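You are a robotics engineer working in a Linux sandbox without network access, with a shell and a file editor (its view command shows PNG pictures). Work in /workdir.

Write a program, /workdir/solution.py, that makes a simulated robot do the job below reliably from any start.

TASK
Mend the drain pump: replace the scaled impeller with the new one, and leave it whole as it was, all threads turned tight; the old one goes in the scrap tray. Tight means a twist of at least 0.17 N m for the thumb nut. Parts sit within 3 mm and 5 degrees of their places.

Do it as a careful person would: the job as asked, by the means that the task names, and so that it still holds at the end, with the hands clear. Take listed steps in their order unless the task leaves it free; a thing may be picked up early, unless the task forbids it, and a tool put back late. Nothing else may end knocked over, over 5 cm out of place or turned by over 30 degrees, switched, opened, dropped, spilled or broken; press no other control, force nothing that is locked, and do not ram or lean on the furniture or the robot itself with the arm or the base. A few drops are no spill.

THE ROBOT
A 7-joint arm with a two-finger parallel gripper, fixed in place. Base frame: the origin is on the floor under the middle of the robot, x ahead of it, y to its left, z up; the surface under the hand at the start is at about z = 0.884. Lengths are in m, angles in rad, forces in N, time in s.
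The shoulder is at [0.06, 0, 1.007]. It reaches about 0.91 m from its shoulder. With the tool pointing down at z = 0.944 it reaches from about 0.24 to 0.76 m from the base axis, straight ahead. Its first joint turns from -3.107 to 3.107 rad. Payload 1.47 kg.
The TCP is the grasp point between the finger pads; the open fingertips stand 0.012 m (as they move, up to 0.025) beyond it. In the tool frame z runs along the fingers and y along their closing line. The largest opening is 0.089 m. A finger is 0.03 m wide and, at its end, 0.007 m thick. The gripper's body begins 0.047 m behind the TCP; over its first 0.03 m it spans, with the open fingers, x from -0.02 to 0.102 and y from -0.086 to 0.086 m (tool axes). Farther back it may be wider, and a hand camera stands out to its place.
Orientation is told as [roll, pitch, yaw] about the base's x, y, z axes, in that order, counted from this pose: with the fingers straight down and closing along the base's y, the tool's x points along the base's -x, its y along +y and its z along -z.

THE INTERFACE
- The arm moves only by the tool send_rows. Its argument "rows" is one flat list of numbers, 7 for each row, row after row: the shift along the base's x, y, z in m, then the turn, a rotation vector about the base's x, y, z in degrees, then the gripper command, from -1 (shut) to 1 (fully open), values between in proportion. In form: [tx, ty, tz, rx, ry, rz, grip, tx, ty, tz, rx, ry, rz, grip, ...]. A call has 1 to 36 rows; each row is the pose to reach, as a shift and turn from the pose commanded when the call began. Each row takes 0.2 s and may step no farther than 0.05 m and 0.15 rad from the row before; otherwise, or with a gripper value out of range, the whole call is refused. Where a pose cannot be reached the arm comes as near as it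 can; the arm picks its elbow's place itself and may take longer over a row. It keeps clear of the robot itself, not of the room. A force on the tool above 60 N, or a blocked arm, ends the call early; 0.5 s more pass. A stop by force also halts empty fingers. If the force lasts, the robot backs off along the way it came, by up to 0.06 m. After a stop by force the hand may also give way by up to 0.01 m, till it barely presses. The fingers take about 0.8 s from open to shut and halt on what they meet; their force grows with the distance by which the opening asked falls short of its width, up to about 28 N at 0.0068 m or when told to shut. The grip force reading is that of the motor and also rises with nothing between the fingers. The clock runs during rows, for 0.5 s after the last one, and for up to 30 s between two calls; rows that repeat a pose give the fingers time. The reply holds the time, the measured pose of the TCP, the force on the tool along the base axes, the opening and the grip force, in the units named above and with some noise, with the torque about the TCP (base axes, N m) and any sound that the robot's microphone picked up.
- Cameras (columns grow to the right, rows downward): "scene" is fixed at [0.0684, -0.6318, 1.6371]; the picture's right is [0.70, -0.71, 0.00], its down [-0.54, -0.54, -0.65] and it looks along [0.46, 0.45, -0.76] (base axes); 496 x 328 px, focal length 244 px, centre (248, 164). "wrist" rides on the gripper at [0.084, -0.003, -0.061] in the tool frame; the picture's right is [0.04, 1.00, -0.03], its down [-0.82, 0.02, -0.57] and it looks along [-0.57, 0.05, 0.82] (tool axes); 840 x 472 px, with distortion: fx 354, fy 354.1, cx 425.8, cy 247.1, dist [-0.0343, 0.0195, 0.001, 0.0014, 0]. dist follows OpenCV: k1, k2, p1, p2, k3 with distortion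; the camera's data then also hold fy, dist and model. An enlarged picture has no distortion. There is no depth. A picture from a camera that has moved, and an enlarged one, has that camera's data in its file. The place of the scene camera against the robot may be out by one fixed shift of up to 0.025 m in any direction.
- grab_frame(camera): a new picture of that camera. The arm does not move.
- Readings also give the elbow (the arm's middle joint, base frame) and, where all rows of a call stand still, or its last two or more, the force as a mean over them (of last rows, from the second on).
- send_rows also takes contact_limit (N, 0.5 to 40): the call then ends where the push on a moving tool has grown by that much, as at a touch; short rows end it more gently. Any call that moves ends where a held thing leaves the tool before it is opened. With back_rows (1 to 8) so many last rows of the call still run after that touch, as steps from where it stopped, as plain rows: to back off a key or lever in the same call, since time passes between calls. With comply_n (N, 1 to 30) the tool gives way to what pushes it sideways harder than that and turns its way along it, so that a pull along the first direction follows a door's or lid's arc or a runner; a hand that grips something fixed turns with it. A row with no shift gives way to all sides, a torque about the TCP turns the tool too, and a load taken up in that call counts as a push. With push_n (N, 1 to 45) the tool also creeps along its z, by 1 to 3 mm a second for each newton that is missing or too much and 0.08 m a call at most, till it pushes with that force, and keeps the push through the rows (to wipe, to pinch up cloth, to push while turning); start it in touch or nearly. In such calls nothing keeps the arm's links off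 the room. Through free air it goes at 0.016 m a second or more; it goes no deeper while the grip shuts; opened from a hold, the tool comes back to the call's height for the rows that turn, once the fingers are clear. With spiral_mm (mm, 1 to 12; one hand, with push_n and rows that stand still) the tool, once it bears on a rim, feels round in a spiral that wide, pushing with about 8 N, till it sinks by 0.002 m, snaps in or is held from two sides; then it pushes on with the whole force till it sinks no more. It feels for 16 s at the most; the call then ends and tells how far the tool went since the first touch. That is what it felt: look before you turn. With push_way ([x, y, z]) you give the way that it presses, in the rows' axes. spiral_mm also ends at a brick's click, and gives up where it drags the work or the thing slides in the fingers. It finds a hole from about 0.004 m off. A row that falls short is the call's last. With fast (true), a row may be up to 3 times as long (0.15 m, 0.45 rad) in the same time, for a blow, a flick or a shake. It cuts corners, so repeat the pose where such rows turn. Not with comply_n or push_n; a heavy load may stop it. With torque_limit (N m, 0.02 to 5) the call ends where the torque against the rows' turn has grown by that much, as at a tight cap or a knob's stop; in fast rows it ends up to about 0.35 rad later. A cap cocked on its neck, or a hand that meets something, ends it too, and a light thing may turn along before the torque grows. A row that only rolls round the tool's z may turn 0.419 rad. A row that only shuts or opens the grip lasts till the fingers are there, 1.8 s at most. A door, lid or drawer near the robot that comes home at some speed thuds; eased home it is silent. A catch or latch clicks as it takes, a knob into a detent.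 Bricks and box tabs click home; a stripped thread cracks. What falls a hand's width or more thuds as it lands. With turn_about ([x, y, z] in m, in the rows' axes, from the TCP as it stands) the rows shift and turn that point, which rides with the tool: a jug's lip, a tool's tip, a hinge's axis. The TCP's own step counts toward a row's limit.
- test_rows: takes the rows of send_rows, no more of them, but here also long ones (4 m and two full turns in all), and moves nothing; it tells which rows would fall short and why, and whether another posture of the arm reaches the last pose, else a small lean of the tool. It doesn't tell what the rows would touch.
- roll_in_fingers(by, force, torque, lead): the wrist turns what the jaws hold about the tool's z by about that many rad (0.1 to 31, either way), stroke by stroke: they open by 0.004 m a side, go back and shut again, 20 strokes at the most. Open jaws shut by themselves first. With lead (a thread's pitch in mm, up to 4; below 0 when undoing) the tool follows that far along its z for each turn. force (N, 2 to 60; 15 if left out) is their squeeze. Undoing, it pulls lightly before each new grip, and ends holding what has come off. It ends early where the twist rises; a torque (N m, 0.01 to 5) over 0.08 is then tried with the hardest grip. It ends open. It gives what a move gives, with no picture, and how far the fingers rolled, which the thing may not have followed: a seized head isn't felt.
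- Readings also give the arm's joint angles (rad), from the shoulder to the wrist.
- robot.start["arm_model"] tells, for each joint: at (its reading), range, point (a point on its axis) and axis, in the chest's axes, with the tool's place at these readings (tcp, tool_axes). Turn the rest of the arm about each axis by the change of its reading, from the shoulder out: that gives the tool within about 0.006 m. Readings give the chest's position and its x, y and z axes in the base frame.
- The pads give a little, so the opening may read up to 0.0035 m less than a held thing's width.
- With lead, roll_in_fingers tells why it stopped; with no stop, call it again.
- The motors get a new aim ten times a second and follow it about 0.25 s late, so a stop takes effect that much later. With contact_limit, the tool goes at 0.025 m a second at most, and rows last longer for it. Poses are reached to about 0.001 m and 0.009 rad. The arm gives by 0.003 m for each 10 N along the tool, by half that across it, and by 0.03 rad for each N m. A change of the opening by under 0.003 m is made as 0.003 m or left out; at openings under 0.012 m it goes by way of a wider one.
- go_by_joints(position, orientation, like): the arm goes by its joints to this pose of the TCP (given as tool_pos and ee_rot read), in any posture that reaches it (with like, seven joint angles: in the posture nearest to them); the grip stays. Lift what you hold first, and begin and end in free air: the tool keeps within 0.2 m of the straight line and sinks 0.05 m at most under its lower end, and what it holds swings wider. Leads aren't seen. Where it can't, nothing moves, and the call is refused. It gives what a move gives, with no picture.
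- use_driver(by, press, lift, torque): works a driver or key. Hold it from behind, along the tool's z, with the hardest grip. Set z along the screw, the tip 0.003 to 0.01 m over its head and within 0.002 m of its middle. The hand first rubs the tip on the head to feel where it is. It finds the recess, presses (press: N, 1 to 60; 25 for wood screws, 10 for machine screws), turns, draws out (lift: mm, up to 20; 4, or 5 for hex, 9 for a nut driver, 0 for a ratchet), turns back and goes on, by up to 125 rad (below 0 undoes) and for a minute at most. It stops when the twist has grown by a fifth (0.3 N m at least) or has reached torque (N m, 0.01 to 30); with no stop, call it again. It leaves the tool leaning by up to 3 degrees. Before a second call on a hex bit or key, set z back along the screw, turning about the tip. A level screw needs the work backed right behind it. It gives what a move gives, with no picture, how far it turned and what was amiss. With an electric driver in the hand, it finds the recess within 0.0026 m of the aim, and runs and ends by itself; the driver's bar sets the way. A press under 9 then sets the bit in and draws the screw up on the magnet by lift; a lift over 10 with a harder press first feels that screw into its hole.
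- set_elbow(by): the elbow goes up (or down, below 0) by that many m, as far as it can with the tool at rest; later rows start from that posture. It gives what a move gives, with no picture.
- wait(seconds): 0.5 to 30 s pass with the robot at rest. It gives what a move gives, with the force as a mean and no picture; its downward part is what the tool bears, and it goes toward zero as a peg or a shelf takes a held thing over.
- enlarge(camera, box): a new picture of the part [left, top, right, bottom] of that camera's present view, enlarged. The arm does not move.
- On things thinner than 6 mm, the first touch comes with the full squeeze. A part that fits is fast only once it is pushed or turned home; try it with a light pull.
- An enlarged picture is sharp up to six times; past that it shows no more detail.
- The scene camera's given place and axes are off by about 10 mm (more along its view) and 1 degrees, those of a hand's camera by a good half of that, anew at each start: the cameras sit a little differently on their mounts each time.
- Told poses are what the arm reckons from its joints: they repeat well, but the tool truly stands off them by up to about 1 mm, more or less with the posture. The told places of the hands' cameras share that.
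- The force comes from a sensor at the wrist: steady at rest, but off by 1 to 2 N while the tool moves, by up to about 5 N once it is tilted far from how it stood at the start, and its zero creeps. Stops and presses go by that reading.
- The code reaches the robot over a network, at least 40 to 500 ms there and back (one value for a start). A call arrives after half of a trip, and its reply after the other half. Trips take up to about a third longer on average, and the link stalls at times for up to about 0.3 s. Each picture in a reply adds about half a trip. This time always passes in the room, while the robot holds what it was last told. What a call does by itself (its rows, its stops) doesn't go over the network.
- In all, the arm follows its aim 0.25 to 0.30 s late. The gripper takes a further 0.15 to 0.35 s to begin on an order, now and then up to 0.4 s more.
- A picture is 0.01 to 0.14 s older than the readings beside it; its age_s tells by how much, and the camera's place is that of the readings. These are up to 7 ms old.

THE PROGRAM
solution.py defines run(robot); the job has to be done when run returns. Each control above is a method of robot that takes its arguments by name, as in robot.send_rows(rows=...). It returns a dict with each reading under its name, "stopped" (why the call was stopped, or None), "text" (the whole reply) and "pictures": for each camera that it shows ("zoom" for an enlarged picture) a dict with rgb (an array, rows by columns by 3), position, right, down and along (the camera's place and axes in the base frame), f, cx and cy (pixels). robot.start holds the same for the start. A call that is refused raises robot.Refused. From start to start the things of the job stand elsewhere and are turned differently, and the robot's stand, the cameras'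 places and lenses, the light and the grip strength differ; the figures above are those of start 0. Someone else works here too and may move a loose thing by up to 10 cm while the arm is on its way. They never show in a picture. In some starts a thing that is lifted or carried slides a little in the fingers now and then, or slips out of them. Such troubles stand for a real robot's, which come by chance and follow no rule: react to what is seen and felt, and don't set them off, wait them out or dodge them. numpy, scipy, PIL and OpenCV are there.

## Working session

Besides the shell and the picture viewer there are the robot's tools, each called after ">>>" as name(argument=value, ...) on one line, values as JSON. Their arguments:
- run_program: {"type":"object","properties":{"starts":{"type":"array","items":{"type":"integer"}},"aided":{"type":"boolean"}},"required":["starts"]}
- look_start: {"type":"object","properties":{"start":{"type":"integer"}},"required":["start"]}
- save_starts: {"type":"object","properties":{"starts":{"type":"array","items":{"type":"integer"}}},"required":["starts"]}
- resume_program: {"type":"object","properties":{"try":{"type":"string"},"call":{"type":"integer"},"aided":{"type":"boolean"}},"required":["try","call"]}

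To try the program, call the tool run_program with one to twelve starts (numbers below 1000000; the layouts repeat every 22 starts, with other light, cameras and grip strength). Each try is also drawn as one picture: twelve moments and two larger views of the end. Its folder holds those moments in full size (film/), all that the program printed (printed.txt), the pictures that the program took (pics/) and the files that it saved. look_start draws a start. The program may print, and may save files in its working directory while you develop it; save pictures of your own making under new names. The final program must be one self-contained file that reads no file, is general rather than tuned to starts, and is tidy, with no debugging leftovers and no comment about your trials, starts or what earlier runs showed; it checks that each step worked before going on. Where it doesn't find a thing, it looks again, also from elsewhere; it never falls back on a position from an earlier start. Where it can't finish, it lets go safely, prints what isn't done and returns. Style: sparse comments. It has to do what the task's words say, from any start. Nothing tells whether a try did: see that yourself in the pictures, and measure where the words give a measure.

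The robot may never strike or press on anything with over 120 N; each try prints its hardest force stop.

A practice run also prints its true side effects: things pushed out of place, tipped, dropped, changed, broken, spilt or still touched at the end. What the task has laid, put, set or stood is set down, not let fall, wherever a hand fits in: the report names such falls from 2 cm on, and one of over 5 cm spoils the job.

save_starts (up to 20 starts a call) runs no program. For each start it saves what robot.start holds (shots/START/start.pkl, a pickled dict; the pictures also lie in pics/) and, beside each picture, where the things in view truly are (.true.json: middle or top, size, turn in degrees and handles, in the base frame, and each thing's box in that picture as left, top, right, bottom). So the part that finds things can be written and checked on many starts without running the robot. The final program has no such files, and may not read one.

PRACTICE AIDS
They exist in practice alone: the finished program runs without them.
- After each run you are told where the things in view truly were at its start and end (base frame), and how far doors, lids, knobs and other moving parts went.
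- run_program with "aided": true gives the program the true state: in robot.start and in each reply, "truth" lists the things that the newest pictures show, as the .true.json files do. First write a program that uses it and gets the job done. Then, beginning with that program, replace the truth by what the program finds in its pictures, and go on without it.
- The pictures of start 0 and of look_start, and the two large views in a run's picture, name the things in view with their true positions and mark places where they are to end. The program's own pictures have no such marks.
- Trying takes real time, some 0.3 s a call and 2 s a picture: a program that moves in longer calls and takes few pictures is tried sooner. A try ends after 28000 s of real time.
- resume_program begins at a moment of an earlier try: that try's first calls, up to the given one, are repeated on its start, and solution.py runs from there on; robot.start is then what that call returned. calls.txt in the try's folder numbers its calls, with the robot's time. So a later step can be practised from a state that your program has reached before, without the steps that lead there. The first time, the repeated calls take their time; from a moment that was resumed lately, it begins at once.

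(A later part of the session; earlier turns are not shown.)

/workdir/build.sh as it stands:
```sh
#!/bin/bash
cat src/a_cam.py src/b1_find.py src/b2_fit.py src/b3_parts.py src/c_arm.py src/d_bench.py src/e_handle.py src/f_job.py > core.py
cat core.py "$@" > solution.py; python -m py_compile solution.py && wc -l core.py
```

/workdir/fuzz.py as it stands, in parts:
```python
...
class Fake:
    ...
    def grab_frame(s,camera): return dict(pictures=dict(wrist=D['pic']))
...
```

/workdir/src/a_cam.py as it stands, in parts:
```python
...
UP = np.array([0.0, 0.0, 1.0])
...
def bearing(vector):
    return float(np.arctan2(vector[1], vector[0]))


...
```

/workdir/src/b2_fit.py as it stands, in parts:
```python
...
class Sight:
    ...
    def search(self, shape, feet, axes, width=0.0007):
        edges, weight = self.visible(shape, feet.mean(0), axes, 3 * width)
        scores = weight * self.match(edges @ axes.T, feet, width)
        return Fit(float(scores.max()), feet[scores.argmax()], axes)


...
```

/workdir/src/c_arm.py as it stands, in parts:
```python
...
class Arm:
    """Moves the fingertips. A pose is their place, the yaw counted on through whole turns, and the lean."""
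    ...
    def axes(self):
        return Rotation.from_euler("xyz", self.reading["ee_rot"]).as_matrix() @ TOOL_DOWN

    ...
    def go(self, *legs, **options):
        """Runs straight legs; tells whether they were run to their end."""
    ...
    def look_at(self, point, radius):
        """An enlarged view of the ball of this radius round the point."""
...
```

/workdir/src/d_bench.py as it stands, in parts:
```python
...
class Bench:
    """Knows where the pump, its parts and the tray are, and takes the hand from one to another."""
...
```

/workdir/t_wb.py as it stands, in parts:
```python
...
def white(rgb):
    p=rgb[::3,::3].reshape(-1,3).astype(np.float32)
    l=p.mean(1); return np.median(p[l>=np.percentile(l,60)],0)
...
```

>>> run_program(starts=[334,335,336,337,338,339,340,341,342,343])

```text
start 334: the program ran to its end; ended at 1927 s after 991 calls; force stops 0; side effects: none; picture: runs/035_start334/film.png
truly, at the start (base frame, m): new impeller middle [0.583, -0.258, 0.889], turned -177.0 degrees; pump housing middle [0.483, -0.355, 0.953], turned -135.0 degrees; clamp plate middle [0.501, -0.373, 0.966], turned -135.0 degrees; thumb nut middle [0.521, -0.393, 0.974], turned -135.0 degrees; thumb nut middle [0.505, -0.332, 0.975], turned -5.0 degrees; thumb nut middle [0.461, -0.377, 0.975], turned -80.0 degrees; pump scrap top [0.382, -0.539, 0.883], turned -43.0 degrees; rechargeable battery middle [0.66, -0.043, 0.882], turned -150.0 degrees; rechargeable battery middle [0.687, -0.027, 0.882], turned -150.0 degrees; battery tray middle [0.701, -0.02, 0.879], turned -150.0 degrees; rechargeable battery middle [0.715, -0.011, 0.882], turned -150.0 degrees
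truly, at the end (base frame, m): pump housing middle [0.483, -0.354, 0.953], turned -134.0 degrees; clamp plate middle [0.502, -0.372, 0.966], turned -134.0 degrees; thumb nut middle [0.522, -0.392, 0.974], turned -98.0 degrees; thumb nut middle [0.505, -0.331, 0.974], turned 26.0 degrees; thumb nut middle [0.461, -0.376, 0.974], turned -45.0 degrees; scaled impeller middle [0.386, -0.531, 0.893], turned 128.0 degrees; pump scrap top [0.384, -0.54, 0.883], turned -43.0 degrees; pump motor middle [0.496, -0.367, 0.926], turned -134.0 degrees; pump parts board middle [0.482, -0.371, 0.875], turned -132.0 degrees
truly, parts that move: peg drawer slides from 0 (shut) to 400 (open) mm: 0 at the start, 0 to 0 on the way, 0 at the end; lantern battery lid turns from 0 (shut) to 85 (open) degrees: -0 at the start, -0 to -0 on the way, -0 at the end; lantern switch turns from 0 (shut) to 60 (open) degrees: -0 at the start, -0 to -0 on the way, -0 at the end; battery drawer slides from 0 (shut) to 400 (open) mm: 66.9 at the start, 66.9 to 66.9 on the way, 66.9 at the end
Trying again: the new impeller is not where it was
Trying again: the hand was stopped on its way (stopped in row 5: the held thing left the tool; the commanded pose is now the measured one)
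The pump is mended.

start 335: the program ran to its end; ended at 1962 s after 1098 calls; force stops 0; side effects: none; picture: runs/035_start335/film.png
truly, at the start (base frame, m): new impeller middle [0.493, -0.498, 0.907], turned 94.0 degrees; pump housing middle [0.348, -0.519, 0.971], turned -144.0 degrees; clamp plate middle [0.363, -0.54, 0.984], turned -144.0 degrees; thumb nut middle [0.38, -0.563, 0.993], turned -144.0 degrees; thumb nut middle [0.374, -0.5, 0.993], turned -144.0 degrees; thumb nut middle [0.323, -0.537, 0.994], turned 76.0 degrees; pump scrap top [0.235, -0.688, 0.901], turned 37.0 degrees; rechargeable battery middle [0.649, -0.329, 0.9], turned -158.0 degrees; rechargeable battery middle [0.678, -0.317, 0.9], turned -158.0 degrees; pump motor middle [0.359, -0.534, 0.944], turned -144.0 degrees
truly, at the end (base frame, m): pump housing middle [0.351, -0.517, 0.971], turned -143.0 degrees; clamp plate middle [0.366, -0.538, 0.984], turned -143.0 degrees; thumb nut middle [0.383, -0.561, 0.992], turned -122.0 degrees; thumb nut middle [0.375, -0.498, 0.992], turned -18.0 degrees; thumb nut middle [0.325, -0.536, 0.992], turned -108.0 degrees; scaled impeller middle [0.24, -0.684, 0.911], turned 115.0 degrees; pump scrap top [0.237, -0.691, 0.901], turned 37.0 degrees; pump motor middle [0.361, -0.532, 0.944], turned -144.0 degrees; pump parts board middle [0.372, -0.536, 0.893], turned -149.0 degrees
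truly, parts that move: lantern battery lid turns from 0 (shut) to 85 (open) degrees: -0 at the start, -0 to -0 on the way, -0 at the end
Trying again: the clamp plate clings to the housing
The pump is mended.

start 336: the program ran to its end; ended at 883 s after 407 calls; force stops 0; side effects: none; picture: runs/035_start336/film.png
truly, at the start (base frame, m): new impeller middle [0.434, -0.381, 0.908], turned 173.0 degrees; pump housing middle [0.479, -0.452, 0.976], turned -154.0 degrees; clamp plate middle [0.49, -0.476, 0.99], turned -154.0 degrees; thumb nut middle [0.504, -0.504, 0.999], turned -154.0 degrees; thumb nut middle [0.508, -0.437, 0.999], turned 90.0 degrees; thumb nut middle [0.449, -0.466, 0.999], turned -36.0 degrees; pump scrap top [0.328, -0.614, 0.902], turned -56.0 degrees
truly, at the end (base frame, m): new impeller middle [0.513, -0.215, 0.899], turned -168.0 degrees; pump housing middle [0.458, -0.428, 0.976], turned -155.0 degrees; clamp plate middle [0.471, -0.452, 0.99], turned -153.0 degrees; thumb nut middle [0.206, -0.43, 0.903], turned 69.0 degrees; thumb nut middle [0.288, -0.372, 0.903], turned 22.0 degrees; thumb nut middle [0.565, -0.331, 0.912], turned -29.0 degrees; pump scrap top [0.329, -0.614, 0.902], turned -56.0 degrees; pump motor middle [0.467, -0.445, 0.947], turned -153.0 degrees; pump parts board middle [0.49, -0.464, 0.894], turned -146.0 degrees; scrap tray middle [0.329, -0.614, 0.911], turned -56.0 degrees
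truly, parts that move: lantern battery lid turns from 0 (shut) to 85 (open) degrees: -0 at the start, -0 to -0 on the way, -0 at the end; lantern switch turns from 0 (shut) to 60 (open) degrees: -0 at the start, -0 to -0 on the way, -0 at the end
Trying again: the hand was stopped on its way (stopped in row 9: the held thing left the tool; the commanded pose is now the measured one)
Trying again: the clamp plate does not come off
Trying again: the clamp plate clings to the housing
Trying again: the pump housing does not come off
Trying again: the pump housing does not come off
Trying again: the pump housing does not come off
Trying again: the pump housing does not come off
Trying again: the pump housing does not come off
Trying again: the pump housing does not come off
Trying again: the pump housing does not come off
Trying again: the pump housing does not come off
Trying again: the pump housing does not come off
Giving up: the pump housing does not come off. Not done: take off the pump housing; take off the shaft cap; put the scaled impeller in the scrap tray; clear the motor of loose parts; fit the new impeller; fit the shaft cap; fit the pump housing; fit the clamp plate; screw on the thumb nut; screw on the thumb nut; screw on the thumb nut; turn the thumb nuts tight; put the pump back in its place.

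start 337: the program ran to its end; ended at 1689 s after 1024 calls; force stops 0; side effects: none; picture: runs/035_start337/film.png
truly, at the start (base frame, m): new impeller middle [0.635, -0.128, 0.89], turned 12.0 degrees; pump housing middle [0.567, -0.229, 0.955], turned -117.0 degrees; clamp plate middle [0.59, -0.24, 0.968], turned -117.0 degrees; thumb nut middle [0.616, -0.253, 0.976], turned -117.0 degrees; thumb nut middle [0.581, -0.2, 0.977], turned -33.0 degrees; thumb nut middle [0.552, -0.257, 0.976], turned -117.0 degrees; pump scrap top [0.616, -0.431, 0.885], turned -105.0 degrees
truly, at the end (base frame, m): pump housing middle [0.567, -0.23, 0.955], turned -116.0 degrees; clamp plate middle [0.591, -0.242, 0.968], turned -117.0 degrees; thumb nut middle [0.616, -0.254, 0.976], turned -103.0 degrees; thumb nut middle [0.581, -0.201, 0.976], turned 96.0 degrees; thumb nut middle [0.553, -0.258, 0.976], turned -150.0 degrees; scaled impeller middle [0.616, -0.427, 0.894], turned 151.0 degrees; pump scrap top [0.617, -0.432, 0.885], turned -105.0 degrees; pump motor middle [0.583, -0.238, 0.927], turned -117.0 degrees; pump parts board middle [0.597, -0.219, 0.876], turned -103.0 degrees
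truly, parts that move: lantern switch turns from 0 (shut) to 60 (open) degrees: -0 at the start, -0 to -0 on the way, -0 at the end; lantern battery lid turns from 0 (shut) to 85 (open) degrees: -0 at the start, -0 to -0 on the way, -0 at the end
The pump is mended.

start 338: the program ran to its end; ended at 2023 s after 1250 calls; force stops 0; side effects: none; picture: runs/035_start338/film.png
truly, at the start (base frame, m): new impeller middle [0.633, -0.088, 0.898], turned -40.0 degrees; pump housing middle [0.546, -0.21, 0.964], turned -128.0 degrees; clamp plate middle [0.567, -0.226, 0.977], turned -128.0 degrees; thumb nut middle [0.59, -0.244, 0.987], turned 57.0 degrees; thumb nut middle [0.566, -0.184, 0.986], turned -69.0 degrees; thumb nut middle [0.526, -0.235, 0.986], turned -128.0 degrees; pump scrap top [0.472, -0.416, 0.893], turned 51.0 degrees; pump motor middle [0.561, -0.221, 0.936], turned -128.0 degrees; pump parts board middle [0.549, -0.239, 0.885], turned -127.0 degrees
truly, at the end (base frame, m): pump housing middle [0.545, -0.211, 0.964], turned -129.0 degrees; clamp plate middle [0.566, -0.227, 0.977], turned -129.0 degrees; thumb nut middle [0.588, -0.246, 0.985], turned 110.0 degrees; thumb nut middle [0.565, -0.186, 0.985], turned 33.0 degrees; thumb nut middle [0.525, -0.236, 0.985], turned -31.0 degrees; scaled impeller middle [0.473, -0.412, 0.902], turned 142.0 degrees; pump scrap top [0.474, -0.417, 0.893], turned 51.0 degrees; pump motor middle [0.559, -0.222, 0.936], turned -129.0 degrees; pump parts board middle [0.552, -0.24, 0.885], turned -127.0 degrees; scrap tray middle [0.474, -0.417, 0.901], turned 51.0 degrees
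truly, parts that move: lantern switch turns from 0 (shut) to 60 (open) degrees: -0 at the start, -0 to -0 on the way, -0 at the end; lantern battery lid turns from 0 (shut) to 85 (open) degrees: -0 at the start, -0 to -0 on the way, -0 at the end
Trying again: the shaft cap is not where it was
The pump is mended.

start 339: the program ran to its end; ended at 1685 s after 1033 calls; force stops 0; side effects: none; picture: runs/035_start339/film.png
truly, at the start (base frame, m): new impeller middle [0.669, 0.063, 0.907], turned -98.0 degrees; pump housing middle [0.648, -0.056, 0.975], turned -102.0 degrees; clamp plate middle [0.674, -0.062, 0.989], turned -102.0 degrees; thumb nut middle [0.704, -0.068, 0.998], turned -94.0 degrees; thumb nut middle [0.654, -0.023, 0.999], turned 64.0 degrees; thumb nut middle [0.641, -0.089, 0.998], turned -102.0 degrees; pump scrap top [0.708, -0.273, 0.901], turned -1.0 degrees
truly, at the end (base frame, m): pump housing middle [0.648, -0.057, 0.975], turned -101.0 degrees; clamp plate middle [0.675, -0.062, 0.989], turned -101.0 degrees; thumb nut middle [0.704, -0.068, 0.998], turned -46.0 degrees; thumb nut middle [0.654, -0.024, 0.998], turned 69.0 degrees; thumb nut middle [0.641, -0.089, 0.998], turned -114.0 degrees; scaled impeller middle [0.706, -0.269, 0.911], turned 166.0 degrees; pump scrap top [0.709, -0.274, 0.901], turned -1.0 degrees; pump motor middle [0.666, -0.06, 0.946], turned -101.0 degrees; pump parts board middle [0.657, -0.077, 0.892], turned -91.0 degrees
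truly, parts that move: peg drawer slides from 0 (shut) to 400 (open) mm: 60.9 at the start, 60.9 to 60.9 on the way, 60.9 at the end; lantern switch turns from 0 (shut) to 60 (open) degrees: -0 at the start, -0 to -0 on the way, -0 at the end; lantern battery lid turns from 0 (shut) to 85 (open) degrees: -0 at the start, -0 to -0 on the way, -0 at the end; battery drawer slides from 0 (shut) to 400 (open) mm: 28.2 at the start, 28.2 to 28.2 on the way, 28.2 at the end
Trying again: the hand was stopped on its way (stopped in row 16: the held thing left the tool; the commanded pose is now the measured one)
The pump is mended.

start 340: the program ran to its end; ended at 1811 s after 1068 calls; force stops 0; side effects: none; picture: runs/035_start340/film.png
truly, at the start (base frame, m): new impeller middle [0.719, 0.155, 0.901], turned -43.0 degrees; pump housing middle [0.597, 0.051, 0.967], turned -81.0 degrees; clamp plate middle [0.622, 0.055, 0.98], turned -81.0 degrees; thumb nut middle [0.652, 0.06, 0.989], turned -103.0 degrees; thumb nut middle [0.591, 0.083, 0.99], turned 29.0 degrees; thumb nut middle [0.601, 0.019, 0.99], turned 24.0 degrees; pump scrap top [0.706, -0.108, 0.895], turned -81.0 degrees; pump motor middle [0.615, 0.054, 0.939], turned -81.0 degrees
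truly, at the end (base frame, m): pump housing middle [0.596, 0.051, 0.967], turned -80.0 degrees; clamp plate middle [0.623, 0.055, 0.98], turned -81.0 degrees; thumb nut middle [0.652, 0.059, 0.989], turned 154.0 degrees; thumb nut middle [0.592, 0.083, 0.989], turned -68.0 degrees; thumb nut middle [0.602, 0.019, 0.989], turned -8.0 degrees; scaled impeller middle [0.703, -0.103, 0.905], turned 178.0 degrees; pump scrap top [0.708, -0.108, 0.895], turned -81.0 degrees; pump motor middle [0.615, 0.054, 0.939], turned -81.0 degrees; pump parts board middle [0.635, 0.07, 0.887], turned -84.0 degrees
truly, parts that move: lantern switch turns from 0 (shut) to 60 (open) degrees: -0 at the start, -0 to -0 on the way, -0 at the end; lantern battery lid turns from 0 (shut) to 85 (open) degrees: -0 at the start, -0 to -0 on the way, -0 at the end
The pump is mended.

start 341: the program ran to its end; ended at 1690 s after 971 calls; force stops 0; side effects: none; picture: runs/035_start341/film.png
truly, at the start (base frame, m): new impeller middle [0.536, -0.157, 0.89], turned -101.0 degrees; pump housing middle [0.636, -0.167, 0.955], turned -80.0 degrees; clamp plate middle [0.661, -0.162, 0.969], turned -80.0 degrees; thumb nut middle [0.69, -0.157, 0.978], turned -33.0 degrees; thumb nut middle [0.63, -0.135, 0.977], turned -80.0 degrees; thumb nut middle [0.642, -0.198, 0.977], turned -80.0 degrees; pump scrap top [0.671, -0.344, 0.885], turned 6.0 degrees; pump motor middle [0.654, -0.163, 0.928], turned -80.0 degrees; pump parts board middle [0.643, -0.152, 0.877], turned -95.0 degrees
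truly, at the end (base frame, m): pump housing middle [0.636, -0.167, 0.955], turned -80.0 degrees; clamp plate middle [0.662, -0.163, 0.969], turned -80.0 degrees; shaft cap middle [0.654, -0.164, 0.956], turned 9.0 degrees; thumb nut middle [0.69, -0.157, 0.977], turned 64.0 degrees; thumb nut middle [0.63, -0.136, 0.977], turned -48.0 degrees; thumb nut middle [0.641, -0.199, 0.977], turned 90.0 degrees; scaled impeller middle [0.667, -0.341, 0.894], turned 162.0 degrees; pump scrap top [0.672, -0.344, 0.885], turned 6.0 degrees; pump motor middle [0.654, -0.164, 0.928], turned -80.0 degrees; pump parts board middle [0.644, -0.152, 0.877], turned -95.0 degrees
truly, parts that move: lantern battery lid turns from 0 (shut) to 85 (open) degrees: -0 at the start, -0 to -0 on the way, -0 at the end
Trying again: the new impeller is not where it was
The pump is mended.

start 342: the program ran to its end; ended at 1165 s after 643 calls; force stops 0; side effects: none; picture: runs/035_start342/film.png
truly, at the start (base frame, m): new impeller middle [0.653, -0.315, 0.899], turned 32.0 degrees; pump housing middle [0.515, -0.389, 0.964], turned -140.0 degrees; clamp plate middle [0.532, -0.408, 0.977], turned -140.0 degrees; thumb nut middle [0.551, -0.43, 0.985], turned -140.0 degrees; thumb nut middle [0.539, -0.368, 0.986], turned -148.0 degrees; thumb nut middle [0.491, -0.409, 0.986], turned -178.0 degrees; pump scrap top [0.436, -0.55, 0.894], turned 45.0 degrees
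truly, at the end (base frame, m): pump housing middle [0.514, -0.383, 0.964], turned -143.0 degrees; clamp plate middle [0.529, -0.403, 0.977], turned -143.0 degrees; thumb nut middle [0.561, -0.588, 0.891], turned -113.0 degrees; thumb nut middle [0.56, -0.251, 0.903], turned 78.0 degrees; thumb nut middle [0.31, -0.328, 0.894], turned 52.0 degrees; scaled impeller middle [0.433, -0.553, 0.903], turned 133.0 degrees; pump scrap top [0.43, -0.562, 0.894], turned 36.0 degrees; pump motor middle [0.524, -0.397, 0.936], turned -142.0 degrees; pump parts board middle [0.53, -0.382, 0.885], turned -135.0 degrees; scrap tray middle [0.43, -0.562, 0.902], turned 36.0 degrees
truly, parts that move: lantern battery lid turns from 0 (shut) to 85 (open) degrees: -0 at the start, -0 to -0 on the way, -0 at the end; lantern switch turns from 0 (shut) to 60 (open) degrees: -0 at the start, -0 to -0 on the way, -0 at the end
Trying again: the clamp plate clings to the housing
Trying again: the hand was stopped on its way (stopped in row 28: the held thing left the tool; the commanded pose is now the measured one)
Trying again: the fingers have missed the thumb nut
Trying again: the fingers have missed the thumb nut
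Trying again: the fingers do not get round the thumb nut
Trying again: the fingers have missed the thumb nut
Trying again: the fingers do not get round the thumb nut
Trying again: the fingers do not get round the thumb nut
Trying again: the fingers have missed the thumb nut
Trying again: the fingers have missed the thumb nut
Giving up: the fingers have missed the thumb nut. Not done: screw on the thumb nut; screw on the thumb nut; screw on the thumb nut; turn the thumb nuts tight; put the pump back in its place.

start 343: the program ran to its end; ended at 1868 s after 919 calls; force stops 0; side effects: none; picture: runs/035_start343/film.png
truly, at the start (base frame, m): new impeller middle [0.451, -0.28, 0.894], turned 90.0 degrees; pump housing middle [0.439, -0.429, 0.961], turned -131.0 degrees; clamp plate middle [0.459, -0.446, 0.974], turned -131.0 degrees; thumb nut middle [0.482, -0.466, 0.983], turned 97.0 degrees; thumb nut middle [0.461, -0.404, 0.984], turned -5.0 degrees; thumb nut middle [0.418, -0.454, 0.983], turned -131.0 degrees; pump scrap top [0.342, -0.602, 0.888], turned -136.0 degrees
truly, at the end (base frame, m): pump housing middle [0.439, -0.43, 0.961], turned -131.0 degrees; clamp plate middle [0.46, -0.447, 0.974], turned -131.0 degrees; thumb nut middle [0.482, -0.467, 0.983], turned -52.0 degrees; thumb nut middle [0.461, -0.405, 0.983], turned 73.0 degrees; thumb nut middle [0.418, -0.454, 0.983], turned 167.0 degrees; scaled impeller middle [0.345, -0.594, 0.898], turned 123.0 degrees; pump scrap top [0.343, -0.602, 0.888], turned -136.0 degrees; pump motor middle [0.453, -0.442, 0.932], turned -131.0 degrees; pump parts board middle [0.458, -0.417, 0.88], turned -135.0 degrees
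truly, parts that move: lantern switch turns from 0 (shut) to 60 (open) degrees: -0 at the start, -0 to -0 on the way, -0 at the end; lantern battery lid turns from 0 (shut) to 85 (open) degrees: -0 at the start, -0 to -0 on the way, -0 at the end
The pump is mended.
```

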